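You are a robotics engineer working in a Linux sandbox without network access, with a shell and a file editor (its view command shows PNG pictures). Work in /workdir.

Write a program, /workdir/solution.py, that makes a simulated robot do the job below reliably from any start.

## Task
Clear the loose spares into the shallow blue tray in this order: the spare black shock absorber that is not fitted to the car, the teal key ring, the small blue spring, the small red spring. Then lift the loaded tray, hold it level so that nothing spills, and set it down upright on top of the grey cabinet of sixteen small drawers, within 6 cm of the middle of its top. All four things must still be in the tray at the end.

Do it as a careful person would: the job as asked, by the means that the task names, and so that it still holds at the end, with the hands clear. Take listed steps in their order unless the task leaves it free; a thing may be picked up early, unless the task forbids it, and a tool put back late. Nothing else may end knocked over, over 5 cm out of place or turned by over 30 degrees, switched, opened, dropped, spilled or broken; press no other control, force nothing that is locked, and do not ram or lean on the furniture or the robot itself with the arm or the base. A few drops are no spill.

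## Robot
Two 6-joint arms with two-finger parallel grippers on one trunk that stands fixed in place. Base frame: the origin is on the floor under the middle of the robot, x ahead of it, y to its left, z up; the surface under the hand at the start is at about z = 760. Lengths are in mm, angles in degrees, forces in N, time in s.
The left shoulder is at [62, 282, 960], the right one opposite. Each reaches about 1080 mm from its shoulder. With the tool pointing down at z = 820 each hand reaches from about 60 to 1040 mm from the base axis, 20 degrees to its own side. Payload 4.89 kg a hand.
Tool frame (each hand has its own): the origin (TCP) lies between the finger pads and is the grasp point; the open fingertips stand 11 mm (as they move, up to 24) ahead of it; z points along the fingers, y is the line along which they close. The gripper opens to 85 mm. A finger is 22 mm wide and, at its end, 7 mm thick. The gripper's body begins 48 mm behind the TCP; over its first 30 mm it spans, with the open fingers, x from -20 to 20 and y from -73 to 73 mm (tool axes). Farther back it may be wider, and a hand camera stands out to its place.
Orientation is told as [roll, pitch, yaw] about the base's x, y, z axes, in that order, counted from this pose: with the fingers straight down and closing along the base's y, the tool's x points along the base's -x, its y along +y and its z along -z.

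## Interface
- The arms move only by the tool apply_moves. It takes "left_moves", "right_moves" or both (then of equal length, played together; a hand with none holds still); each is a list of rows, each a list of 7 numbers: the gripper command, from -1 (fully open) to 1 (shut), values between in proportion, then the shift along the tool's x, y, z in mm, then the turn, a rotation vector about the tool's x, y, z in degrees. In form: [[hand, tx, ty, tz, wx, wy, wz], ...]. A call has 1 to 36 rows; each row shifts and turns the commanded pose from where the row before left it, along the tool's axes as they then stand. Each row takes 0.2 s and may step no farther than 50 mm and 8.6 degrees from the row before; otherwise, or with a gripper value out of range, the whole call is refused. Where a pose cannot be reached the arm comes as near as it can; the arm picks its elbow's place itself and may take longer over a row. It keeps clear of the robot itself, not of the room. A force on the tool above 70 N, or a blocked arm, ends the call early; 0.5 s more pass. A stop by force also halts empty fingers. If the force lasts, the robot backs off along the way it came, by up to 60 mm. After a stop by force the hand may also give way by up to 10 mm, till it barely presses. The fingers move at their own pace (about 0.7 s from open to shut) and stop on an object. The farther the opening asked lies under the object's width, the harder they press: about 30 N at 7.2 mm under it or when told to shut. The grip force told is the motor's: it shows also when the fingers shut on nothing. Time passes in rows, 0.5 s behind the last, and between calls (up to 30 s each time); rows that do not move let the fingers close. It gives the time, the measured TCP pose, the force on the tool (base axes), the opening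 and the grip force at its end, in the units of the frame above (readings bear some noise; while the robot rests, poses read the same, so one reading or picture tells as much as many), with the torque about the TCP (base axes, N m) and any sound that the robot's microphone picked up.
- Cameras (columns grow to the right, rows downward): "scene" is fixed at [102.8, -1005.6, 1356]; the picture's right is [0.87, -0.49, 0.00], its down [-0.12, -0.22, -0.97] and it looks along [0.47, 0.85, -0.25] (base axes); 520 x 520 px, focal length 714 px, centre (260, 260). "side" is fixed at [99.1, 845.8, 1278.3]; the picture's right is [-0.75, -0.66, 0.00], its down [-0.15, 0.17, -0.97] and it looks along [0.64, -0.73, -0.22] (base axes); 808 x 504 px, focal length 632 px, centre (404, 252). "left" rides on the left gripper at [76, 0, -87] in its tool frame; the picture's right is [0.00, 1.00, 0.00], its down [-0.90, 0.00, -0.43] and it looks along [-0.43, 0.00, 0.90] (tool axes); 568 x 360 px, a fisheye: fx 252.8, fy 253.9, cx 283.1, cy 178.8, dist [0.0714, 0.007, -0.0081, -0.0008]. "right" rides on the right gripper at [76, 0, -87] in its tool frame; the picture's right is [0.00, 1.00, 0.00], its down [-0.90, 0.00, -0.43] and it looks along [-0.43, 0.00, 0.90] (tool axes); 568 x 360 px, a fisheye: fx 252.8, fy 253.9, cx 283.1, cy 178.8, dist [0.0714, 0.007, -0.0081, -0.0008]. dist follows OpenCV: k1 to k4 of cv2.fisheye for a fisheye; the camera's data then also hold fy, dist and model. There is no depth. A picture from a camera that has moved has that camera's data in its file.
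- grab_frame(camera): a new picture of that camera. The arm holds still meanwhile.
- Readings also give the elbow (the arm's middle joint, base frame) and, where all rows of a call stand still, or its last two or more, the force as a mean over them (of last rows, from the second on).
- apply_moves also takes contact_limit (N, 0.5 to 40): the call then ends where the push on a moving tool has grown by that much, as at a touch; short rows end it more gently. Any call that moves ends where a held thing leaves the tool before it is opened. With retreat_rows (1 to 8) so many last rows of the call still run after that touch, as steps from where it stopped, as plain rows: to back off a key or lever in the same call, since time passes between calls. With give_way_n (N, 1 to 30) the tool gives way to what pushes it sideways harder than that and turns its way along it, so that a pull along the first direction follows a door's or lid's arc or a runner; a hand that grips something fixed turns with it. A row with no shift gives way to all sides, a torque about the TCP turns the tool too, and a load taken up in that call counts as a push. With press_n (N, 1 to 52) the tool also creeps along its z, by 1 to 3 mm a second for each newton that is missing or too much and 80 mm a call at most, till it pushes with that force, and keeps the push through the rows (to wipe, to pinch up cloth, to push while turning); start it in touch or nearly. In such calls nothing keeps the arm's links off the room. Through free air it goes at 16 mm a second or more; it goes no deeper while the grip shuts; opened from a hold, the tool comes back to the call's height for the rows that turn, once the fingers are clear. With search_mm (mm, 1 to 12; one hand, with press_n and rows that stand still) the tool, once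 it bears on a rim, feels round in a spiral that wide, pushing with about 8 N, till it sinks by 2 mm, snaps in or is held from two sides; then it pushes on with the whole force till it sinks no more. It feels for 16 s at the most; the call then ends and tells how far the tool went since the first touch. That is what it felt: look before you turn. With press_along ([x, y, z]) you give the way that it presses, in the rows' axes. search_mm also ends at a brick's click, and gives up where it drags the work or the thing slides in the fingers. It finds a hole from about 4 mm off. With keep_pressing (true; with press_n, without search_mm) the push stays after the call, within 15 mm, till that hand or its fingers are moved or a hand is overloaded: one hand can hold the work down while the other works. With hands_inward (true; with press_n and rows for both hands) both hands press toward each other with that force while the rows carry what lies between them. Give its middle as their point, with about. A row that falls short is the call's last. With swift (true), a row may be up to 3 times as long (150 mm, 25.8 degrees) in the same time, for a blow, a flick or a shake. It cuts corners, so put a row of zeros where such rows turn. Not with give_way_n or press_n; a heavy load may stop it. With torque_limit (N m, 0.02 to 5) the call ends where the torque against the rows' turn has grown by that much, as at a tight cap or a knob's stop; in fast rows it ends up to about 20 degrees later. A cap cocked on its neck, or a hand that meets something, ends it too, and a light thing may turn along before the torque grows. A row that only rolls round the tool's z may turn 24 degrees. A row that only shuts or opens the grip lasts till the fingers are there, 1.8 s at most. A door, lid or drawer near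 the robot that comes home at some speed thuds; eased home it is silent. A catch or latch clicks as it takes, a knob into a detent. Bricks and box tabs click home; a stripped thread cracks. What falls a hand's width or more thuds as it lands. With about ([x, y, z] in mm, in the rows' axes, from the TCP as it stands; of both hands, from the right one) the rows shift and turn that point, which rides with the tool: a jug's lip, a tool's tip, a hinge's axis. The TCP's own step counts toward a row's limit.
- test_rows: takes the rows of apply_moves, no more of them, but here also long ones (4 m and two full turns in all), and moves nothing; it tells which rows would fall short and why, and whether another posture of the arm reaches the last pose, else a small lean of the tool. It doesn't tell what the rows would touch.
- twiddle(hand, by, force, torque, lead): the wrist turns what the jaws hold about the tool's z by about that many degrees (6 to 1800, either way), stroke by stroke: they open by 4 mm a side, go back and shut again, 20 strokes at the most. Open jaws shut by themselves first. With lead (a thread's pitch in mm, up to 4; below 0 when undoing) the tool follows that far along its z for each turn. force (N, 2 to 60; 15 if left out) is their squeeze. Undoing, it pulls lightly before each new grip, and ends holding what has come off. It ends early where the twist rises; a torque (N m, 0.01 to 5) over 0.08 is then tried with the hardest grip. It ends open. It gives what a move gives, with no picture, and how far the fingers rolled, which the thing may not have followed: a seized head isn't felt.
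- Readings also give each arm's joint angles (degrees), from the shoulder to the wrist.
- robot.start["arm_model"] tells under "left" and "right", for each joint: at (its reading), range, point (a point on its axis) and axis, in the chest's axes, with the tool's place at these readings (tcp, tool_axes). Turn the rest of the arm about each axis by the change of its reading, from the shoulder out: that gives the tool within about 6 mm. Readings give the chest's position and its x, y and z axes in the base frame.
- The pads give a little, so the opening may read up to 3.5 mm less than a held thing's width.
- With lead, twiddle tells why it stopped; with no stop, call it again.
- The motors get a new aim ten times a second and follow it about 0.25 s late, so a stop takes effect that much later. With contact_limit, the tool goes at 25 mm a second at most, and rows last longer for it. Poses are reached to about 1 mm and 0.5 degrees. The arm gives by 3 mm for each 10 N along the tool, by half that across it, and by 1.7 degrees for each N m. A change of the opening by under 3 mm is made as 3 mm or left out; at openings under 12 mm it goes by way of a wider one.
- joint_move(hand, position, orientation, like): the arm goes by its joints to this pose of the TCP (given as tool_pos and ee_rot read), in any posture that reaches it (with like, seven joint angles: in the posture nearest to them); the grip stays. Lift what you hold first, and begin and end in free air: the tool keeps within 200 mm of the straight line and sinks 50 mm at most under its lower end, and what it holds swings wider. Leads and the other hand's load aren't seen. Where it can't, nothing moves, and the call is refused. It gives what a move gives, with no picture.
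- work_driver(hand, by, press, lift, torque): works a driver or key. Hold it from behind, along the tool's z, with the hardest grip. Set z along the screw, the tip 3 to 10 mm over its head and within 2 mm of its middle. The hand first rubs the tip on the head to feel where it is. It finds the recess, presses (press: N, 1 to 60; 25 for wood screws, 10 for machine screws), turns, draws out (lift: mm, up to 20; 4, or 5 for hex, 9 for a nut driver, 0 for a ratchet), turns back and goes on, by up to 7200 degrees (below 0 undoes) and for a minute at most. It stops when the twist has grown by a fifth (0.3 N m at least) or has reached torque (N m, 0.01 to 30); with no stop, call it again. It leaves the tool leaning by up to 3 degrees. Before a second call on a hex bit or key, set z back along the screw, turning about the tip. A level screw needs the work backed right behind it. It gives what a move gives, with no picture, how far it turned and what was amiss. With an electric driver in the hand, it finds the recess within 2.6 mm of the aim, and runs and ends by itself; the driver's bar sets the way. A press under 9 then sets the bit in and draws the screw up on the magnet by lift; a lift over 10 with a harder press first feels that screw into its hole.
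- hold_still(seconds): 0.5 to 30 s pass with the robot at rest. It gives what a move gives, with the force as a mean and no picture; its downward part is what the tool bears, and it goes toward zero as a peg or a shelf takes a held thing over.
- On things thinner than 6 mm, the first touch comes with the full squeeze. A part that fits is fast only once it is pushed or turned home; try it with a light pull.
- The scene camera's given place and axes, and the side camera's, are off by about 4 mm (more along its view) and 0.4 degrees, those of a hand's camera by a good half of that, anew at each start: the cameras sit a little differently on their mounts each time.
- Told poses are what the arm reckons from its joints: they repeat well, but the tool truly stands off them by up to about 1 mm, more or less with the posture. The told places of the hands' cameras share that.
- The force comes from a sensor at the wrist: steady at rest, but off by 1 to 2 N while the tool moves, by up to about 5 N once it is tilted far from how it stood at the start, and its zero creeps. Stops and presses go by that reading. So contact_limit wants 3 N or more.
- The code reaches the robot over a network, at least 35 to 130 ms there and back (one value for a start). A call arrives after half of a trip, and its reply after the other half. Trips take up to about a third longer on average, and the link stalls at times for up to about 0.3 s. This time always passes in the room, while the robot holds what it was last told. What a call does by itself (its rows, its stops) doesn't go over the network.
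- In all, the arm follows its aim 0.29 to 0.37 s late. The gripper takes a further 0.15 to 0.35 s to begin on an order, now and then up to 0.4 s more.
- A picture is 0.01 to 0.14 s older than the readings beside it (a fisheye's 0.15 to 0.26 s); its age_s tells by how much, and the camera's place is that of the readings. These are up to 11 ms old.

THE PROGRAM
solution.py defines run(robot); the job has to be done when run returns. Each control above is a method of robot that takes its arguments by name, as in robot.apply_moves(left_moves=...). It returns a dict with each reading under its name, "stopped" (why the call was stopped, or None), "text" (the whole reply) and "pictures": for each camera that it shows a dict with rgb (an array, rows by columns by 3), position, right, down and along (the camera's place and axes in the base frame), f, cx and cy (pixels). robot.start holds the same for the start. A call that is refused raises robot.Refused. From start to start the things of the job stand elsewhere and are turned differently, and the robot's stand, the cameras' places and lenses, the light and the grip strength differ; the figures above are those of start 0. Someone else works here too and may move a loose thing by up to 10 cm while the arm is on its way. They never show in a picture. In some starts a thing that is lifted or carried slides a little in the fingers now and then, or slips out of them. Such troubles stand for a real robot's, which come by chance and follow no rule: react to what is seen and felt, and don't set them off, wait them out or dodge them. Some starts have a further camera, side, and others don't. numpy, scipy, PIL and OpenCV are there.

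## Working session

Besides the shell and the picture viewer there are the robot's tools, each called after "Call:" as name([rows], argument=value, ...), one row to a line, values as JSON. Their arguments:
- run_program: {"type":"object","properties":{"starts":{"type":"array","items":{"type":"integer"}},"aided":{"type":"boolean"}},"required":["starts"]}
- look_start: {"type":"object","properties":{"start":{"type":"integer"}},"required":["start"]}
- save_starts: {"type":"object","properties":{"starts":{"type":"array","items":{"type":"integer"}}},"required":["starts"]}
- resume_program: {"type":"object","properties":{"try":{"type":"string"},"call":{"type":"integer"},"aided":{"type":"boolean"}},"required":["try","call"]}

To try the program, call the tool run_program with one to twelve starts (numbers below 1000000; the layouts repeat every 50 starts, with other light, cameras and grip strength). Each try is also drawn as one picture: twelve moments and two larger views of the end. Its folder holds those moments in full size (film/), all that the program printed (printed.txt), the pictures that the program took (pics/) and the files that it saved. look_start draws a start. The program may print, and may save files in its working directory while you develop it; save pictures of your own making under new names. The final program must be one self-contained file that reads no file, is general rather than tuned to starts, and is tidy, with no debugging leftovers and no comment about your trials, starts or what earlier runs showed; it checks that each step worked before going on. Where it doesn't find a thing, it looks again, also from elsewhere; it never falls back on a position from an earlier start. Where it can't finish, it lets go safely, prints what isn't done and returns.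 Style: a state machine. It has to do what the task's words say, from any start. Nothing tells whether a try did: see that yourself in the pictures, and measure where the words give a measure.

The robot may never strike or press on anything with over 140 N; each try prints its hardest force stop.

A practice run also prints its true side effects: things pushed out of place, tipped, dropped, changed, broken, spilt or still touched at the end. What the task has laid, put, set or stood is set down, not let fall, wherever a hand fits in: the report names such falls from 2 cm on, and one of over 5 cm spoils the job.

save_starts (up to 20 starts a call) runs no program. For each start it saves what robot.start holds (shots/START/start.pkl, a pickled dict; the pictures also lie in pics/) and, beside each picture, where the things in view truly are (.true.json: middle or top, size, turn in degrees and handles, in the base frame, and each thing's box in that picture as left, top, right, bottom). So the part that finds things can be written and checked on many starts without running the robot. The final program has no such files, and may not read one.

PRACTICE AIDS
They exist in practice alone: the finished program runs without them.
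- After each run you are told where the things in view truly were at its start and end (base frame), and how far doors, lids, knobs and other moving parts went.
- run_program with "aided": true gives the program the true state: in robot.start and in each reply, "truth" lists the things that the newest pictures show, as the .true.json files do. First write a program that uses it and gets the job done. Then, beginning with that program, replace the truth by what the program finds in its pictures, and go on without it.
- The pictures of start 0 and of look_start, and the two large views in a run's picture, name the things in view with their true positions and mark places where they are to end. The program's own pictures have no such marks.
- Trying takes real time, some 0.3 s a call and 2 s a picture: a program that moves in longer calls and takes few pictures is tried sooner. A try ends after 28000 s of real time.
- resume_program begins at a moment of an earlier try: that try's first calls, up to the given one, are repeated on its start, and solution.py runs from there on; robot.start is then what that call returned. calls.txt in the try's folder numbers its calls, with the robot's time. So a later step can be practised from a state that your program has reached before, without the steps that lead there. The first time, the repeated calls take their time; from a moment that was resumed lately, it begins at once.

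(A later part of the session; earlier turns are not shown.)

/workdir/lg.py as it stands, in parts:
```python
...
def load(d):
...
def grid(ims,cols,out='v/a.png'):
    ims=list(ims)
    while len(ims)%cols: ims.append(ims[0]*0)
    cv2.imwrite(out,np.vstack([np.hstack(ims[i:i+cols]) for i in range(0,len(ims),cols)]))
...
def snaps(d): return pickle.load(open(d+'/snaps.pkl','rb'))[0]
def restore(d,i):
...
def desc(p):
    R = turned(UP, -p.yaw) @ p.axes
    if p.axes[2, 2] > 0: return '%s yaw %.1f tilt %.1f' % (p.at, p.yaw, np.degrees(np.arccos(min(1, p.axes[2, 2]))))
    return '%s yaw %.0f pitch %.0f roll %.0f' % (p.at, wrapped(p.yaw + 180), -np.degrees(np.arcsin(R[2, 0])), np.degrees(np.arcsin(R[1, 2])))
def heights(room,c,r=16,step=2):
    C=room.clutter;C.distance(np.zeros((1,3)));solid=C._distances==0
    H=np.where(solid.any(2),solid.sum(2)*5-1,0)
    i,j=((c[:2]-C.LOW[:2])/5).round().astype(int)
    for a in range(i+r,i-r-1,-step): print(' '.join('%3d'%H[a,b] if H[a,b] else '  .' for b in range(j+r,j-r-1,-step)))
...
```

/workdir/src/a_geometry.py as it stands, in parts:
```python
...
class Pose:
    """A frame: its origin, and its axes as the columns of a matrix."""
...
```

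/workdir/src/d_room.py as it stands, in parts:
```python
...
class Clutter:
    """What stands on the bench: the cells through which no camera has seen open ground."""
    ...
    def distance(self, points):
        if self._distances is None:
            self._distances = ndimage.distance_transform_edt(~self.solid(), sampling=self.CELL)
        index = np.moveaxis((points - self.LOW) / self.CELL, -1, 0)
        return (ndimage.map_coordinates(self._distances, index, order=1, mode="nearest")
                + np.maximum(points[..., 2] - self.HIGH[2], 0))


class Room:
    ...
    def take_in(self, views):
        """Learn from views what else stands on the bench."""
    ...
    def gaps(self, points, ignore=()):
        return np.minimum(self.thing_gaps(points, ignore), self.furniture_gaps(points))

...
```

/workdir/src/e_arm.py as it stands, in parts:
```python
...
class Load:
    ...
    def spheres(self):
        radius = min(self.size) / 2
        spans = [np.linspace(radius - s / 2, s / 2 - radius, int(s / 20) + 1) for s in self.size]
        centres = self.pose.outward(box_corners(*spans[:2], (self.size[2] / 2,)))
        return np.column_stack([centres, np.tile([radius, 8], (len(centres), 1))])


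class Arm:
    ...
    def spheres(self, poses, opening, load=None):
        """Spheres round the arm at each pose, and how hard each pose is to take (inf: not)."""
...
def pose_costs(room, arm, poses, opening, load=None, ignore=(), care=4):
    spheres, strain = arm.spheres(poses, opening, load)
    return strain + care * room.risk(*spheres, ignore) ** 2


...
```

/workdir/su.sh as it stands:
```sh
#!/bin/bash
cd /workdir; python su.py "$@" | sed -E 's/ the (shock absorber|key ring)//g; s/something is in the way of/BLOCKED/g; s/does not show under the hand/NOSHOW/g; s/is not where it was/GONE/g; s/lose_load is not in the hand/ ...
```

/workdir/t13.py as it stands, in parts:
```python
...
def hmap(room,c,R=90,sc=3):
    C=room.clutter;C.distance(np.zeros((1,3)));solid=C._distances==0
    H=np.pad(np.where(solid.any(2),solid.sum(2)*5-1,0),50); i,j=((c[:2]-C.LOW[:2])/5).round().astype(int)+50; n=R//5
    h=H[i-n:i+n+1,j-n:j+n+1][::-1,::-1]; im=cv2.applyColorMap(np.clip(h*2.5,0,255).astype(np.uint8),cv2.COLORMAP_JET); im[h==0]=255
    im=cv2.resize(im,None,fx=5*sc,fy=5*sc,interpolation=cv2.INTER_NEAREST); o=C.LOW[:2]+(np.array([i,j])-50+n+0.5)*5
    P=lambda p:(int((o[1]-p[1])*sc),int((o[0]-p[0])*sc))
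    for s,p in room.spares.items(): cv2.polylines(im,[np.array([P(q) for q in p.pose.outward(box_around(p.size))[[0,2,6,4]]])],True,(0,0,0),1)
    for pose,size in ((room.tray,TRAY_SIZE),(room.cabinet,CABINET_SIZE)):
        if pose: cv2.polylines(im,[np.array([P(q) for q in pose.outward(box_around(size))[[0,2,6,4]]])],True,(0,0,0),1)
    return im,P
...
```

Call:
run_program(starts=[56,61,53,54,58,63,66,72], aided=true)

```text
start 56: the program ran to its end; ended at 374 s after 201 calls; force stops 0; side effects: none; picture: runs/019_start56/film.png
truly, at the start (base frame, mm): shock absorber middle [834.0, -278.0, 781.0], turned -90.0 degrees; parts tray middle [624.0, 22.0, 770.0], turned -173.0 degrees; key ring middle [806.0, -42.0, 777.0], turned 50.0 degrees; shock spring middle [696.0, -66.0, 772.0], turned 0.0 degrees; shock spring middle [532.0, 27.0, 772.0], turned -125.0 degrees; small parts cabinet top top [935.0, 265.0, 1060.0], turned -90.0 degrees
truly, at the end (base frame, mm): shock absorber middle [967.0, 263.0, 1072.0], turned 67.0 degrees; parts tray middle [935.0, 264.0, 1070.0], turned 180.0 degrees; key ring middle [948.0, 275.0, 1067.0], turned 28.0 degrees; shock spring middle [969.0, 290.0, 1078.0], turned 132.0 degrees; shock spring middle [975.0, 244.0, 1078.0], turned -169.0 degrees; small parts cabinet top top [935.0, 265.0, 1060.0], turned -90.0 degrees; wire spool middle [350.0, -350.0, 775.0], turned -90.0 degrees
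truly, parts that move: upper wheel nuts drawer slides from 0 (shut) to 125 (open) mm: 0 at the start, 0 to 0 on the way, 0 at the end; drive pins drawer slides from 0 (shut) to 125 (open) mm: 0 at the start, 0 to 0 on the way, 0 at the end; upper washers drawer slides from 0 (shut) to 125 (open) mm: 0 at the start, 0 to 0 on the way, 0 at the end; upper screws drawer slides from 0 (shut) to 125 (open) mm: 0 at the start, 0 to 0 on the way, 0 at the end; lower wheel nuts drawer slides from 0 (shut) to 125 (open) mm: 0 at the start, 0 to 0 on the way, 0 at the end; shocks drawer slides from 0 (shut) to 125 (open) mm: 0 at the start, 0 to 0 on the way, 0 at the end; lower washers drawer slides from 0 (shut) to 125 (open) mm: 0 at the start, 0 to 0 on the way, 0 at the end; lower screws drawer slides from 0 (shut) to 125 (open) mm: 0 at the start, 0 to 0 on the way, 0 at the end
Setback: the tray is not in the hand.
Setback: something is in the way of the tray.
Setback: the tray is not in the hand.
Done: the loaded tray stands 0 mm from the middle of the cabinet's top.

start 61: the program ran to its end; ended at 432 s after 225 calls; force stops 0; side effects: none; picture: runs/019_start61/film.png
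truly, at the start (base frame, mm): shock absorber middle [834.0, -278.0, 781.0], turned -90.0 degrees; parts tray middle [633.0, -171.0, 770.0], turned -130.0 degrees; key ring middle [799.0, -100.0, 777.0], turned 24.0 degrees; shock spring middle [614.0, -77.0, 772.0], turned 158.0 degrees; shock spring middle [556.0, -78.0, 772.0], turned 142.0 degrees; small parts cabinet top top [935.0, 265.0, 1060.0], turned -90.0 degrees
truly, at the end (base frame, mm): shock absorber middle [923.0, 248.0, 1072.0], turned 148.0 degrees; parts tray middle [925.0, 264.0, 1070.0], turned -10.0 degrees; key ring middle [954.0, 252.0, 1067.0], turned -89.0 degrees; shock spring middle [954.0, 238.0, 1077.0], turned 121.0 degrees; shock spring middle [908.0, 240.0, 1076.0], turned -89.0 degrees; small parts cabinet top top [935.0, 265.0, 1060.0], turned -90.0 degrees; wire spool middle [350.0, -350.0, 775.0], turned -90.0 degrees
truly, parts that move: upper wheel nuts drawer slides from 0 (shut) to 125 (open) mm: 0 at the start, 0 to 0 on the way, 0 at the end; drive pins drawer slides from 0 (shut) to 125 (open) mm: 0 at the start, 0 to 0 on the way, 0 at the end; upper washers drawer slides from 0 (shut) to 125 (open) mm: 0 at the start, 0 to 0 on the way, 0 at the end; upper screws drawer slides from 0 (shut) to 125 (open) mm: 0 at the start, 0 to 0 on the way, 0 at the end; lower wheel nuts drawer slides from 0 (shut) to 125 (open) mm: 0 at the start, 0 to 0 on the way, 0 at the end; shocks drawer slides from 0 (shut) to 125 (open) mm: 0 at the start, 0 to 0 on the way, 0 at the end; lower washers drawer slides from 0 (shut) to 125 (open) mm: 0 at the start, 0 to 0 on the way, 0 at the end; lower screws drawer slides from 0 (shut) to 125 (open) mm: 0 at the start, 0 to 0 on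 the way, 0 at the end
Setback: the blue spring does not show under the hand.
Setback: the tray is not in the hand.
Setback: the tray is not in the hand.
Done: the loaded tray stands 8 mm from the middle of the cabinet's top.

start 53: the program ran to its end; ended at 575 s after 317 calls; force stops 0; side effects: none; picture: runs/019_start53/film.png
truly, at the start (base frame, mm): shock absorber middle [834.0, -278.0, 781.0], turned -90.0 degrees; parts tray middle [532.0, -8.0, 770.0], turned -31.0 degrees; key ring middle [963.0, -23.0, 777.0], turned 117.0 degrees; shock spring middle [618.0, -168.0, 772.0], turned 8.0 degrees; shock spring middle [542.0, -360.0, 772.0], turned -64.0 degrees; small parts cabinet top top [935.0, 265.0, 1060.0], turned -90.0 degrees
truly, at the end (base frame, mm): shock absorber middle [677.0, -18.0, 772.0], turned 39.0 degrees; parts tray middle [695.0, -35.0, 770.0], turned 15.0 degrees; key ring middle [724.0, -22.0, 767.0], turned 108.0 degrees; shock spring middle [698.0, -25.0, 771.0], turned 126.0 degrees; shock spring middle [830.0, 224.0, 767.0], turned -142.0 degrees; small parts cabinet top top [935.0, 265.0, 1060.0], turned -90.0 degrees; wire spool middle [350.0, -350.0, 775.0], turned -90.0 degrees
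truly, parts that move: upper wheel nuts drawer slides from 0 (shut) to 125 (open) mm: 0 at the start, 0 to 0 on the way, 0 at the end; drive pins drawer slides from 0 (shut) to 125 (open) mm: 0 at the start, 0 to 0 on the way, 0 at the end; upper washers drawer slides from 0 (shut) to 125 (open) mm: 0 at the start, 0 to 0 on the way, 0 at the end; upper screws drawer slides from 0 (shut) to 125 (open) mm: 0 at the start, 0 to 0 on the way, 0 at the end; lower wheel nuts drawer slides from 0 (shut) to 125 (open) mm: 0 at the start, 0 to 0 on the way, 0 at the end; shocks drawer slides from 0 (shut) to 125 (open) mm: 0 at the start, 0 to 0 on the way, 0 at the end; lower washers drawer slides from 0 (shut) to 125 (open) mm: 0 at the start, 0 to 0 on the way, 0 at the end; lower screws drawer slides from 0 (shut) to 125 (open) mm: 0 at the start, 0 to 0 on the way, 0 at the end
Setback: the right arm stopped: it fell short.
Setback: the right arm stopped: it fell short.
Setback: the right arm stopped: it fell short.
Setback: the fingertips did not come down on the key ring.
Setback: the tray is not in the hand.
The red spring does not show in the tray.
Setback: there is no room for a grasp.
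Setback: there is no room for a grasp.
Setback: there is no room for a grasp.
Setback: there is no room for a grasp.
Setback: there is no room for a grasp.
Setback: there is no room for a grasp.
Setback: there is no room for a grasp.
Setback: there is no room for a grasp.
Setback: there is no room for a grasp.
Setback: there is no room for a grasp.
Setback: there is no room for a grasp.
Setback: there is no room for a grasp.
Setback: there is no room for a grasp.
Setback: there is no room for a grasp.
Setback: there is no room for a grasp.
Setback: there is no room for a grasp.
Not done: the red spring is not in the tray; the tray is not set on the cabinet.

start 54: the program ran to its end; ended at 1368 s after 791 calls; force stops 0; side effects: none; picture: runs/019_start54/film.png
truly, at the start (base frame, mm): shock absorber middle [834.0, -278.0, 781.0], turned -90.0 degrees; parts tray middle [564.0, -11.0, 770.0], turned -140.0 degrees; key ring middle [793.0, -201.0, 777.0], turned -50.0 degrees; shock spring middle [737.0, 146.0, 772.0], turned -172.0 degrees; shock spring middle [625.0, -275.0, 772.0], turned 71.0 degrees; small parts cabinet top top [935.0, 265.0, 1060.0], turned -90.0 degrees
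truly, at the end (base frame, mm): shock absorber middle [952.0, 264.0, 1072.0], turned 70.0 degrees; parts tray middle [934.0, 265.0, 1070.0], turned -10.0 degrees; key ring middle [972.0, 264.0, 1067.0], turned -112.0 degrees; shock spring middle [771.0, -141.0, 780.0], turned 128.0 degrees; shock spring middle [933.0, 292.0, 1071.0], turned 80.0 degrees; small parts cabinet top top [935.0, 265.0, 1060.0], turned -90.0 degrees; wire spool middle [350.0, -350.0, 775.0], turned -90.0 degrees
truly, parts that move: upper wheel nuts drawer slides from 0 (shut) to 125 (open) mm: 0 at the start, 0 to 0 on the way, 0 at the end; drive pins drawer slides from 0 (shut) to 125 (open) mm: 0 at the start, 0 to 0 on the way, 0 at the end; upper washers drawer slides from 0 (shut) to 125 (open) mm: 0 at the start, 0 to 0 on the way, 0 at the end; upper screws drawer slides from 0 (shut) to 125 (open) mm: 0 at the start, 0 to 0 on the way, 0 at the end; lower wheel nuts drawer slides from 0 (shut) to 125 (open) mm: 0 at the start, 0 to 0 on the way, 0 at the end; shocks drawer slides from 0 (shut) to 125 (open) mm: 0 at the start, 0 to 0 on the way, 0 at the end; lower washers drawer slides from 0 (shut) to 125 (open) mm: 0 at the start, 0 to 0 on the way, 0 at the end; lower screws drawer slides from 0 (shut) to 125 (open) mm: 0 at the start, 0 to 0 on the way, 0 at the end
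Setback: the tray is not in the hand.
Setback: the tray is not where it was.
Setback: the tray is not where it was.
Setback: the tray is not where it was.
Setback: the tray is not where it was.
Setback: the tray is not where it was.
Setback: the tray is not where it was.
Setback: the tray is not where it was.
Setback: the tray is not where it was.
The blue spring does not show in the tray.
Setback: the tray is not where it was.
Setback: the tray is not in the hand.
The blue spring was laid in the tray, but could not be made out there again.
Done: the loaded tray stands 1 mm from the middle of the cabinet's top.

start 58: the program ran to its end; ended at 470 s after 280 calls; force stops 0; side effects: none; picture: runs/019_start58/film.png
truly, at the start (base frame, mm): shock absorber middle [834.0, -328.0, 781.0], turned -90.0 degrees; parts tray middle [520.0, -45.0, 770.0], turned -157.0 degrees; key ring middle [817.0, -34.0, 777.0], turned -132.0 degrees; shock spring middle [682.0, -89.0, 772.0], turned 153.0 degrees; shock spring middle [623.0, -304.0, 772.0], turned -35.0 degrees; small parts cabinet top top [935.0, 215.0, 1060.0], turned -90.0 degrees
truly, at the end (base frame, mm): shock absorber middle [671.0, -88.0, 772.0], turned 65.0 degrees; parts tray middle [640.0, -66.0, 770.0], turned 149.0 degrees; key ring middle [657.0, -81.0, 767.0], turned -125.0 degrees; shock spring middle [836.0, 204.0, 767.0], turned -22.0 degrees; shock spring middle [821.0, 67.0, 767.0], turned -165.0 degrees; small parts cabinet top top [935.0, 215.0, 1060.0], turned -90.0 degrees; wire spool middle [350.0, -400.0, 775.0], turned -90.0 degrees
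truly, parts that move: drive pins drawer slides from 0 (shut) to 125 (open) mm: 0 at the start, 0 to 0 on the way, 0 at the end; upper wheel nuts drawer slides from 0 (shut) to 125 (open) mm: 0 at the start, 0 to 0 on the way, 0 at the end; upper screws drawer slides from 0 (shut) to 125 (open) mm: 0 at the start, 0 to 0 on the way, 0 at the end; upper washers drawer slides from 0 (shut) to 125 (open) mm: 0 at the start, 0 to 0 on the way, 0 at the end; shocks drawer slides from 0 (shut) to 125 (open) mm: 0 at the start, 0 to 0 on the way, 0 at the end; lower wheel nuts drawer slides from 0 (shut) to 125 (open) mm: 0 at the start, 0 to 0 on the way, 0 at the end; lower screws drawer slides from 0 (shut) to 125 (open) mm: 0 at the start, 0 to 0 on the way, 0 at the end; lower washers drawer slides from 0 (shut) to 125 (open) mm: 0 at the start, 0 to 0 on the way, 0 at the end
Setback: the tray is not in the hand.
The red spring does not show in the tray.
The blue spring does not show in the tray.
Setback: there is no room for a grasp.
Setback: there is no room for a grasp.
Setback: there is no room for a grasp.
Setback: there is no room for a grasp.
Setback: there is no room for a grasp.
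Setback: there is no room for a grasp.
Setback: there is no room for a grasp.
Setback: there is no room for a grasp.
Setback: there is no room for a grasp.
Setback: there is no room for a grasp.
Setback: there is no room for a grasp.
Setback: there is no room for a grasp.
Setback: there is no room for a grasp.
Setback: there is no room for a grasp.
Setback: there is no room for a grasp.
Setback: there is no room for a grasp.
Setback: there is no room for a grasp.
Setback: there is no room for a grasp.
Setback: there is no room for a grasp.
Setback: there is no room for a grasp.
Not done: the blue spring is not in the tray; the red spring is not in the tray; the tray is not set on the cabinet.

start 63: the program ran to its end; ended at 500 s after 246 calls; force stops 0; side effects: none; picture: runs/019_start63/film.png
truly, at the start (base frame, mm): shock absorber middle [884.0, -328.0, 781.0], turned -90.0 degrees; parts tray middle [852.0, 87.0, 770.0], turned 106.0 degrees; key ring middle [891.0, -93.0, 777.0], turned -143.0 degrees; shock spring middle [553.0, -11.0, 772.0], turned -158.0 degrees; shock spring middle [622.0, -102.0, 772.0], turned 132.0 degrees; small parts cabinet top top [985.0, 215.0, 1060.0], turned -90.0 degrees
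truly, at the end (base frame, mm): shock absorber middle [954.0, 215.0, 1072.0], turned 54.0 degrees; parts tray middle [980.0, 214.0, 1070.0], turned 170.0 degrees; key ring middle [996.0, 212.0, 1067.0], turned -144.0 degrees; shock spring middle [1017.0, 205.0, 1072.0], turned 166.0 degrees; shock spring middle [990.0, 186.0, 1076.0], turned 128.0 degrees; small parts cabinet top top [985.0, 215.0, 1060.0], turned -90.0 degrees; wire spool middle [400.0, -400.0, 775.0], turned -90.0 degrees
truly, parts that move: drive pins drawer slides from 0 (shut) to 125 (open) mm: 0 at the start, 0 to 0 on the way, 0 at the end; upper wheel nuts drawer slides from 0 (shut) to 125 (open) mm: 0 at the start, 0 to 0 on the way, 0 at the end; upper screws drawer slides from 0 (shut) to 125 (open) mm: 0 at the start, 0 to 0 on the way, 0 at the end; upper washers drawer slides from 0 (shut) to 125 (open) mm: 0 at the start, 0 to 0 on the way, 0 at the end; shocks drawer slides from 0 (shut) to 125 (open) mm: 0 at the start, 0 to 0 on the way, 0 at the end; lower wheel nuts drawer slides from 0 (shut) to 125 (open) mm: 0 at the start, 0 to 0 on the way, 0 at the end; lower screws drawer slides from 0 (shut) to 125 (open) mm: 0 at the start, 0 to 0 on the way, 0 at the end; lower washers drawer slides from 0 (shut) to 125 (open) mm: 0 at the start, 0 to 0 on the way, 0 at the end
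Setback: the tray is not in the hand.
Setback: the tray is not in the hand.
The red spring does not show in the tray.
Done: the loaded tray stands 7 mm from the middle of the cabinet's top.

start 66: the program ran to its end; ended at 564 s after 253 calls; force stops 0; side effects: none; picture: runs/019_start66/film.png
truly, at the start (base frame, mm): shock absorber middle [884.0, -328.0, 781.0], turned -90.0 degrees; parts tray middle [694.0, -42.0, 770.0], turned 180.0 degrees; key ring middle [847.0, -237.0, 777.0], turned -101.0 degrees; shock spring middle [824.0, 52.0, 772.0], turned 18.0 degrees; shock spring middle [604.0, -384.0, 772.0], turned -73.0 degrees; small parts cabinet top top [985.0, 215.0, 1060.0], turned -90.0 degrees
truly, at the end (base frame, mm): shock absorber middle [981.0, 193.0, 1072.0], turned -157.0 degrees; parts tray middle [978.0, 214.0, 1070.0], turned 170.0 degrees; key ring middle [947.0, 213.0, 1067.0], turned -94.0 degrees; shock spring middle [966.0, 206.0, 1076.0], turned -130.0 degrees; shock spring middle [1002.0, 183.0, 1076.0], turned 19.0 degrees; small parts cabinet top top [985.0, 215.0, 1060.0], turned -90.0 degrees; wire spool middle [400.0, -400.0, 775.0], turned -90.0 degrees
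truly, parts that move: drive pins drawer slides from 0 (shut) to 125 (open) mm: 0 at the start, 0 to 0 on the way, 0 at the end; upper wheel nuts drawer slides from 0 (shut) to 125 (open) mm: 0 at the start, 0 to 0 on the way, 0 at the end; upper screws drawer slides from 0 (shut) to 125 (open) mm: 0 at the start, 0 to 0 on the way, 0 at the end; upper washers drawer slides from 0 (shut) to 125 (open) mm: 0 at the start, 0 to 0 on the way, 0 at the end; shocks drawer slides from 0 (shut) to 125 (open) mm: 0 at the start, 0 to 0 on the way, 0 at the end; lower wheel nuts drawer slides from 0 (shut) to 125 (open) mm: 0 at the start, 0 to 0 on the way, 0 at the end; lower screws drawer slides from 0 (shut) to 125 (open) mm: 0 at the start, 0 to 0 on the way, 0 at the end; upper pinions drawer slides from 0 (shut) to 125 (open) mm: 0 at the start, 0 to 0 on the way, 0 at the end
Setback: the red spring met something above the tray's floor.
Setback: the tray is not in the hand.
Setback: something is in the way of the tray.
Setback: something is in the way of the tray.
Setback: something is in the way of the tray.
Setback: something is in the way of the tray.
Setback: something is in the way of the tray.
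Setback: something is in the way of the tray.
Setback: something is in the way of the tray.
Setback: something is in the way of the tray.
Setback: something is in the way of the tray.
Setback: the tray is not in the hand.
Done: the loaded tray stands 8 mm from the middle of the cabinet's top.

start 72: the program ran to its end; ended at 450 s after 218 calls; force stops 0; side effects: parts tray was dropped, not set down; picture: runs/019_start72/film.png
truly, at the start (base frame, mm): shock absorber middle [884.0, -228.0, 781.0], turned -90.0 degrees; parts tray middle [681.0, -17.0, 770.0], turned 84.0 degrees; key ring middle [905.0, 9.0, 777.0], turned -38.0 degrees; shock spring middle [656.0, -116.0, 772.0], turned -41.0 degrees; shock spring middle [746.0, -60.0, 772.0], turned 147.0 degrees; small parts cabinet top top [985.0, 315.0, 1060.0], turned -90.0 degrees
truly, at the end (base frame, mm): shock absorber middle [1010.0, 313.0, 1072.0], turned 92.0 degrees; parts tray middle [978.0, 314.0, 1070.0], turned -10.0 degrees; key ring middle [992.0, 317.0, 1067.0], turned -87.0 degrees; shock spring middle [998.0, 290.0, 1075.0], turned -160.0 degrees; shock spring middle [1021.0, 334.0, 1076.0], turned 80.0 degrees; small parts cabinet top top [985.0, 315.0, 1060.0], turned -90.0 degrees; wire spool middle [400.0, -300.0, 775.0], turned -90.0 degrees
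truly, parts that move: upper wheel nuts drawer slides from 0 (shut) to 125 (open) mm: 0 at the start, 0 to 0 on the way, 0 at the end; upper washers drawer slides from 0 (shut) to 125 (open) mm: 0 at the start, 0 to 0 on the way, 0 at the end; drive pins drawer slides from 0 (shut) to 125 (open) mm: 0 at the start, 0 to 0 on the way, 0 at the end; lower wheel nuts drawer slides from 0 (shut) to 125 (open) mm: 0 at the start, 0 to 0 on the way, 0 at the end; upper screws drawer slides from 0 (shut) to 125 (open) mm: 0 at the start, 0 to 0 on the way, 0 at the end; lower washers drawer slides from 0 (shut) to 125 (open) mm: 0 at the start, 0 to 0 on the way, 0 at the end; shocks drawer slides from 0 (shut) to 125 (open) mm: 0 at the start, 0 to 0 on the way, 0 at the end; lower screws drawer slides from 0 (shut) to 125 (open) mm: 0 at the start, 0 to 0 on the way, 0 at the end
Setback: the tray is not in the hand.
Setback: the tray is not in the hand.
Done: the loaded tray stands 8 mm from the middle of the cabinet's top.
```

```bash
cd /workdir && ./su.sh 19 | sed -E 's/lose_load the tray is not in the hand//g; s/(\| (red|blue) !! best_of there is no room for a grasp )+/NOROOM* /g' | sed -E '/start53/!s/\| SCAN.*\| red a-?[0-9]+ > a-?[0-9]+ \| TAKE/.. TAKE/' | cut -c1-700; grep -n -B4 -A3 "fell short" runs/019_start53/log.txt | cut -c1-170 | head -50
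```

```text
019_start53  | SCAN | shock a-5 > a0 !! travel the right arm stopped: it fell short !! travel the right arm stopped: it fell short !! travel the right arm stopped: it fell short | key c4.4 M p24 a-6 !! draw_out the fingertips did not come down on | key c1.8 M p24 a2 | key p6 a1 > p6 a-2 | blue a-0 > a0 | red p6 a1 > p6 a-3 | TAKE p22 a-0 > DROP z1107 !!  | SHIFT p-11 r4 a0 > HELD[-1, 0, 0] t12 a14 | SHIFT p9 r-3 a-1 > HELD[0, 0, 0] t9 a13 | SHIFT p9 r2 a0 > HELD[-2, 0, 1] t9 a12 | SCAN NOROOM* | GIVE
019_start54  .. TAKE p22 a-1 > DROP z973 !!  !! look_at_tray the tray GONE | SCAN | SCAN | SCAN !! look_at_tray the tray GONE | SCAN | SCAN | SCAN !! look_at_tray the tray GONE | SCAN | SCAN | SCAN !! look_at_tray the tray GONE | SCAN | SCAN !! look_at_tray the tray GONE | SCAN | SCAN !! look_at_tray the tray GONE | SCAN | SCAN !! look_at_tray the tray GONE | SCAN | SCAN !! look_at_tray the tray GONE | SCAN | SHIFT !! look_at_tray the tray GONE | SCAN | SCAN | SCAN | SHIFT r-16 a-0 > HELD[-2, 4, 1] t17 a-1 | TAKE p22 a-0 > DROP z931 !!  | SHIFT r-19 a-0 > HELD[-1, -1, 1] t18 a1 | TAKE p16 a0 > p16 a0 | FINISH
019_start56  .. TAKE p22 a0 > DROP z897 !!  | TAKE p22 a10 !! take_up BLOCKED the tray | TAKE p16 a0 > DROP z993 !!  | SHIFT p2 r2 a1 > HELD[0, 0, 1] t18 p20 a1 | TAKE p22 a-1 > p22 a0 | FINISH
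019_start58  .. TAKE p22 a-0 > DROP z1071 !!  | SHIFT p5 r1 a-0 > HELD[0, -1, 0] t15 p20 a1 | SCAN NOROOM* | GIVE
019_start61  .. TAKE p22 a0 > DROP z938 !!  | TAKE p22 a-1 > DROP z949 !!  | SHIFT r-10 a-0 > HELD[0, 0, 1] t9 a-0 | TAKE p16 a0 > p16 a-0 | FINISH
019_start63  .. TAKE p28 a0 > p28 a-0 | FINISH
019_start66  | SCAN | shock p-12 a-8 > HELD[0, -1, 0] t11 p-12 a-2 | key a-1 > a-2 | blue p6 a-0 > p6 a0 | red p6 a0 > p5 a24 !! put the red spring met something above the tray's floor > p5 a-2 | TAKE p28 a0 > DROP z932 !!  | SHIFT a11 !! take_up BLOCKED the tray | SHIFT p20 a10 !! take_up BLOCKED the tray | SHIFT p-20 a6 !! take_up BLOCKED the tray | SHIFT c1.8 p-20 a17 !! take_up BLOCKED the tray | TAKE c2.9 p28 a10 !! take_up BLOCKED the tray | TAKE c3.3 p28 a17 !! take_up BLOCKED the tray | TAKE c3.1 p-22 a7 !! take_up BLOCKED the tray | TAKE c3.0 p28 a10 !! take_up BLOCKED the tray | TAKE c3.3 p28 a16 !! take_up BLOCKED the tray | TAKE c3.1 p-22 a0 > DROP z887 !!  | TAKE c2.6 p27 r-20 a
019_start72  .. TAKE p28 a-0 > DROP z1095 !!  | SHIFT a-0 > a-0 | TAKE p28 a-1 > DROP z1056 !!  | SHIFT p7 r5 a0 > HELD[1, -1, -1] t14 p20 a1 | TAKE p28 a0 > p28 a-0 | FINISH
86-  noted in tray shock absorber [20.0 2.5 4.0] yaw 48.0 tilt 0.0 |
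87-== choose shock absorber cpu 14
88-== locate key ring cpu 14
89-   #56 apply r n19 t117 [962.4 -98.2 910.5] [-2.2 -32.6 31.1] w 85.2 0.2 F [-4.5 -0.8 14.4] 
90:  !! travel the right arm stopped: it fell short
91-== recover key ring cpu 15
92-== choose key ring cpu 15
93-== locate key ring cpu 15
94-   #57 apply r n3 t119 [962.3 -98.1 909.6] [-2.5 -32.5 31.0] w 85.6 0.7 F [-6.7 -0.8 28.6] 
95:  !! travel the right arm stopped: it fell short
96-== recover key ring cpu 15
97-== choose key ring cpu 15
98-== locate key ring cpu 15
99-   #58 apply r n3 t120 [961.0 -96.7 879.2] [4.4 -30.9 28.1] w 85.2 0.5 F [-1.1 -0.1 1.0] 
100:  !! travel the right arm stopped: it fell short
101-== recover key ring cpu 15
102-== choose key ring cpu 15
103-== locate key ring cpu 15
```

```bash
cd /workdir && sed -n 78,135p runs/019_start53/log.txt | cut -c1-170; python - <<'E'
from t13 import *
d='runs/019_start53'; S=snaps(d)
for k,s in enumerate(S):
    if s['tag']=='fail':
        job=restore(d,k); n,at,ax=job.extra; arm=job.arms[1]; g=Pose(at,ax); print(k,desc(g),'now',desc(arm.pose),pose_costs(job.room,arm,[g,arm.pose],85))
        (c,r,m),st=arm.spheres([arm.pose],85); gp=job.room.gaps(c[0])-r; i=np.argsort(gp)[:3]; print('  ',st,[(int(j),c[0,j].round(),round(gp[j])) for j in i])
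E
ls runs/019_start53 runs/019_start53/film
```

```text
   #51 apply r n1 t107 [515.3 0.5 790.4] [-0.1 -0.3 19.3] w 21.6 0.0 F [0.0 -0.1 0.3] 
   #52 apply r n7 t109 [514.9 0.2 839.8] [-0.1 -0.3 19.3] w 21.6 0.1 F [0.3 0.2 0.1] 
   #53 apply r n1 t111 [514.9 0.2 839.7] [-0.1 -0.3 19.3] w 85.2 0.0 F [0.2 0.2 0.0] 
  noted in tray shock absorber [19.6 1.6 4.4] yaw 49.9 tilt 0.2 |
== inspect shock absorber cpu 14
   #54 apply r n4 t112 [576.2 17.3 875.2] [0.4 0.1 29.8] w 85.2 0.1 F [-0.1 0.2 0.1] 
   #55 look 22 r 
  noted tray [533.1 -7.3 760.0] yaw 149.3 tilt 0.0 |true-est [-1.1 -0.7 0.0] yaw -31 tilt 0
  noted in tray shock absorber [20.0 2.5 4.0] yaw 48.0 tilt 0.0 |
== choose shock absorber cpu 14
== locate key ring cpu 14
   #56 apply r n19 t117 [962.4 -98.2 910.5] [-2.2 -32.6 31.1] w 85.2 0.2 F [-4.5 -0.8 14.4] 
  !! travel the right arm stopped: it fell short
== recover key ring cpu 15
== choose key ring cpu 15
== locate key ring cpu 15
   #57 apply r n3 t119 [962.3 -98.1 909.6] [-2.5 -32.5 31.0] w 85.6 0.7 F [-6.7 -0.8 28.6] 
  !! travel the right arm stopped: it fell short
== recover key ring cpu 15
== choose key ring cpu 15
== locate key ring cpu 15
   #58 apply r n3 t120 [961.0 -96.7 879.2] [4.4 -30.9 28.1] w 85.2 0.5 F [-1.1 -0.1 1.0] 
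  !! travel the right arm stopped: it fell short
== recover key ring cpu 15
== choose key ring cpu 15
== locate key ring cpu 15
   #59 apply r n3 t122 [962.0 -97.9 899.0] [0.2 -32.1 30.1] w 85.2 0.1 F [-2.2 -0.3 -1.9] 
   #60 look 23 r 
   #61 apply r n11 t125 [906.7 -2.7 899.2] [-0.1 -32.0 29.9] w 85.2 0.1 F [-1.4 -0.7 0.8] 
   #62 look 24 r 
  noted key ring [971.6 -26.0 770.6] yaw 104.8 tilt 0.0 [44.0 17.0 7.0] |true-est [-8.6 3.0 2.9] yaw 117 tilt 0
== look_round key ring cpu 16
   #63 apply r n13 t129 [941.6 -47.3 883.1] [-15.0 -15.7 90.4] w 85.2 0.1 F [-0.8 -0.1 0.0] 
   #64 look 25 r 
   #65 apply r n27 t135 [917.4 -68.2 875.4] [15.0 0.3 -60.3] w 85.2 0.0 F [-0.7 0.1 0.2] 
   #66 look 26 r 
  noted key ring [969.5 -26.9 772.5] yaw 104.9 tilt 0.0 [44.0 17.0 7.0] |true-est [-6.5 3.9 1.0] yaw 117 tilt 0
== pick key ring cpu 16
  grasp cost 4.4 skew 0 open 0 makeshift
   #67 apply r n1 t138 [917.6 -68.3 875.4] [15.0 0.3 -60.2] w 0.0 26.2 F [-0.6 -0.1 0.4] 
   #68 apply r n14 t142 [961.2 -19.4 855.7] [0.1 -24.1 -0.2] w 0.0 26.1 F [-1.1 -0.4 0.1] 
   #69 apply r n30 t148 [960.9 -19.5 799.2] [0.1 -24.2 -0.3] w 0.0 26.3 F [-1.0 -0.5 2.2] 
  lower goal [961.1 -19.2 805.6] yaw 0 pitch 24 roll -0 above -6.4
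  !! draw_out the fingertips did not come down on the key ring
== recover key ring cpu 17
   #70 apply r n1 t150 [961.0 -19.3 799.4] [0.1 -24.2 0.2] w 19.9 0.1 F [-2.3 0.1 3.3] 
   #71 apply r n7 t152 [961.6 -19.5 848.5] [0.1 -24.2 0.2] w 19.9 0.1 F [-0.6 -0.6 0.4] 
   #72 apply r n1 t153 [961.6 -19.4 848.5] [0.1 -24.2 0.2] w 85.2 0.1 F [-0.8 -0.5 0.5] 
== choose key ring cpu 17
== locate key ring cpu 17
   #73 apply r n14 t157 [973.7 -61.2 911.2] [-14.7 -23.7 59.6] w 85.2 0.1 F [-1.5 -0.2 0.7] 
   #74 look 27 r key ring [909.0 5.0 777.0] 115
   #75 apply r n5 t159 [887.8 2.7 885.5] [-15.4 -24.0 60.3] w 85.2 0.1 F [-0.9 -0.5 0.4] 
   #76 look 28 r 
  noted key ring [917.1 2.0 770.1] yaw 102.7 tilt 0.0 [44.0 17.0 7.0] |true-est [-8.1 3.0 3.4] yaw 115 tilt 0
== locate key ring cpu 18
   #77 apply r n19 t164 [869.0 -114.4 872.6] [15.2 -7.9 -30.2] w 85.2 0.0 F [-0.3 -0.1 0.2] 
   #78 look 29 r 
10 [961.96 -98.15 899.23] yaw 30 pitch 32 roll 0 now [962.4 -98.2 910.5] yaw 31 pitch 33 roll 2 [0. 0.]
   [0.] [(21, array([ 994., -133.,  910.]), 26), (22, array([ 989., -136.,  906.]), 27), (23, array([ 983., -140.,  902.]), 27)]
13 [961.96 -98.15 899.23] yaw 30 pitch 32 roll 0 now [962.3 -98.1 909.6] yaw 31 pitch 33 roll 2 [0. 0.]
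   [0.] [(21, array([ 994., -133.,  909.]), 26), (22, array([ 988., -136.,  905.]), 26), (23, array([ 983., -140.,  901.]), 27)]
16 [961.96 -98.15 899.23] yaw 30 pitch 32 roll 0 now [961.  -96.7 879.2] yaw 28 pitch 31 roll -4 [0. 0.]
   [0.] [(23, array([ 981., -137.,  866.]), 8), (27, array([ 982., -142.,  876.]), 12), (21, array([ 993., -131.,  874.]), 13)]
40 [ 769.27  263.78 1130.4 ] yaw -10 pitch 22 roll 0 now [ 379.9 -379.8 1199.2] yaw -0 pitch 0 roll -0 [inf  0.]
   [0.] [(40, array([ 239., -493., 1441.]), 154), (41, array([ 200., -464., 1429.]), 154), (47, array([-104., -368., 1346.]), 154)]
runs/019_start53:
calls.txt
film
film.png
log.pkl
log.txt
pics
printed.txt
snaps.pkl
solution.py

runs/019_start53/film:
00_0s.png
01_26s.png
02_54s.png
03_84s.png
04_117s.png
05_157s.png
06_189s.png
07_243s.png
08_309s.png
09_391s.png
10_485s.png
11_575s.png
```

```bash
cd /workdir && sed -n '55,61p' runs/019_start53/calls.txt | cut -c1-400; python - <<'E'
from t13 import *
d='runs/019_start53'; V=load(d); S=snaps(d)
ims=[cv2.imread(d+'/film/04_117s.png')[150:510,:]]
ims[0]=cv2.resize(ims[0],(568,360))
for i in (23,24,25): ims.append(np.ascontiguousarray(V[i].rgb[:,:,::-1]))
grid(ims,2)
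job=restore(d,10); print(desc(job.room.cabinet)); heights(job.room,np.array([960,-130]),r=16,step=2)
print([ (t['name'],t['centre'],t.get('size')) for t in V[23].e['truth'] if 'centre' in t and np.linalg.norm(np.array(t['centre'][:2])-[960,-130])<130])
E
```

```text
55 112.3 s grab_frame
56 117.3 s apply_moves
57 118.9 s apply_moves
58 120.5 s apply_moves
59 122.1 s apply_moves
60 122.2 s grab_frame
61 125.2 s apply_moves
[938.14 262.52 760.  ] yaw -0.3 tilt 0.0
  .   .   .   .   .   .   .  64  59  59  54  54  49  34  34  14  14
  .   .   .   .   .   .  59  69  64  64  64  59  49  49  49  44  19
  .   .   .   .   .  79  69  74  74  69  69  59  59  59  54  54  34
  .   .   .   9  69 149  94  79  79  74  74  74  69  69  69  69  69
  .   .   .  19 159 159 129  84  84  84  79  79  79  79  79  79  79
  .   .  24  44 179 179 129  89  89  89  84  89  89  84  84  84  84
  .   .  34  74 169 134 124  94  94  94  94  94  89  89  89  89  89
  .   .   .  49 134 134 114  99  99  99  99  94  94  94  94  94  94
  .   .   .  34  94 134 124 104 104 104  99  99  99  99 104  99  99
 34  44   .  39  49 134 114 124 124 109 104 104 104 104 109 109 104
  .  49  49   .  49  64 114 129 134 114 109 109 109 109 114 109 109
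  .  49   .   .  54  59   .  39 134 134 124 114 114 109 119 114 109
  .   .   .   .   .   .   .   .   . 124 129 114 114 114 119 119 114
  .   .   .   .   .   .   .   .   .  24  34  49 119 129 129 119 114
  .   .   .   .   .   .   .   .   .  19  34  44 119 134 134 119 104
  .   .   .   .   .   .   .   .   .   .  29  44  54 124 124 109  94
  .   .   .   .   .   .   .   .   .   .  34  44  49  64  69   .   .
[('key ring', [963.0, -23.0, 777.0], [57.0, 23.0, 7.0]), ('hex driver', [992.0, -111.0, 851.0], [17.0, 17.0, 143.0]), ('hex driver', [989.0, -130.0, 851.0], [17.0, 17.0, 143.0]), ('hex driver', [988.0, -152.0, 851.0], [17.0, 17.0, 143.0]), ('hex driver', [987.0, -172.0, 851.0], [17.0, 17.0, 143.0]), ('tool stand', [987.0, -170.0, 863.0], [177.0, 73.0, 176.0]), ('hex driver', [986.0, -192.0, 851.0], [17.0, 17.0, 143.0]), ('nut driver', [964.0, -163.0, 805.0], [143.0, 25.0, 19.0]), ('hex driver', [984.0, -213.0, 851.0], [17.0, 17.0, 143.0]), ('digital caliper', [884.0, -186.0, 805.0], [100.0, 126.0, 13.0]), ('small sealed box', [919.0, -189.0, 786.0], [69.0, 49.0, 25.0])]
```

View /workdir/v/a.png

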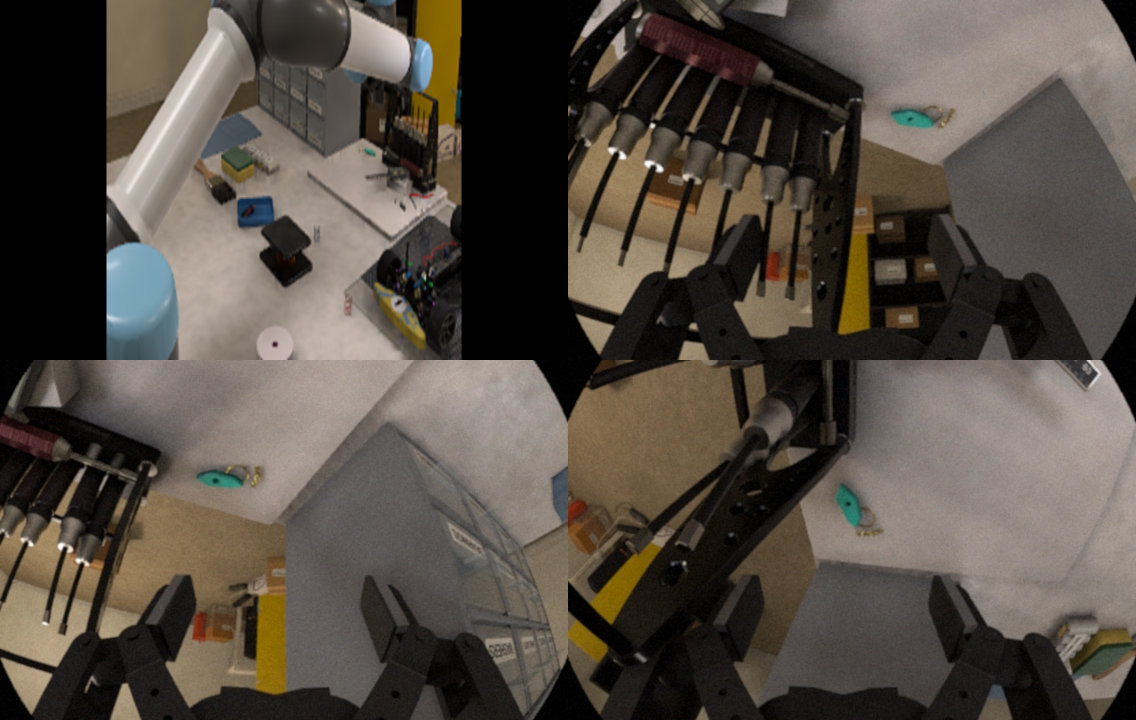

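```bash
cd /workdir && cat > t31.py <<'E'
from t13 import *
import os
def first(d):
    V=load(d); S=snaps(d); k=[i for i,s in enumerate(S) if s['filled'] is not None][0]
    job=restore(d,k); vs=[v for v in V[:S[k]['n']]]
    T={}
    for v in V:
        for t in v.e['truth'] or []:
            if t['name']=='hex driver': T[tuple(np.round(np.array(t['centre'][:2])/10))]=t['centre']
            if t['name']=='tool stand': st=t
    return job,vs,np.array(list(T.values())),st
RUNS=['019_start53','019_start54','019_start58','019_start63','019_start66','019_start72','017_start50','017_start67','017_start60','017_start26','017_start28','018_start55']
if __name__=='__main__':
    ims=[]
    for d in RUNS:
        job,vs,tips,st=first('runs/'+d); r=job.room; old=r.clutter.distance(tips+[0,0,70]); t=time.time()
        r.clutter=Clutter(r.cabinet); r.take_in(vs); new=r.clutter.distance(tips+[0,0,70])
        H=(r.clutter._distances==0).sum(2)*5
        print(d,'old',old.round(),'new',new.round(),'tall area',(H[:110]>60).sum(),(H[110:]>60).sum(),'%.1fs'%(time.time()-t))
        im,P=hmap(r,np.array([780,-150]),330,1)
        for q in tips: cv2.circle(im,P(q),2,(255,255,255),-1)
        ims.append(cv2.resize(im,None,fx=0.45,fy=0.45,interpolation=cv2.INTER_AREA))
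    grid(ims,4)
E
sed -i 's/np.clip(h\*2.5,0,255)/np.clip(h*1.3,0,255)/; s/np.pad(np.where(solid.any(2),solid.sum(2)\*5-1,0),50); i,j=((c\[:2\]-C.LOW\[:2\])\/5).round().astype(int)+50/np.pad(np.where(solid.any(2),solid.sum(2)*5-1,0),50); i,j=((c[:2]-C.LOW[:2])\/5).round().astype(int)+50/' t13.py; python t31.py
```

```text
019_start53 old [32. 15. 46. 10. 31. 51. 57. 30. 51. 61. 52. 26. 22. 32. 47. 65.] new [32. 15. 46. 10. 31. 51. 57. 30. 51. 61. 52. 26. 22. 32. 47. 65.] tall area 4572 5237 1.4sTraceback (most recent call last):
  File "/workdir/t31.py", line 16, in <module>
    job,vs,tips,st=first('runs/'+d); r=job.room; old=r.clutter.distance(tips+[0,0,70]); t=time.time()
                   ~~~~~^^^^^^^^^^^
  File "/workdir/t31.py", line 11, in first
    return job,vs,np.array(list(T.values())),st
                                             ^^
UnboundLocalError: cannot access local variable 'st' where it is not associated with a value
```

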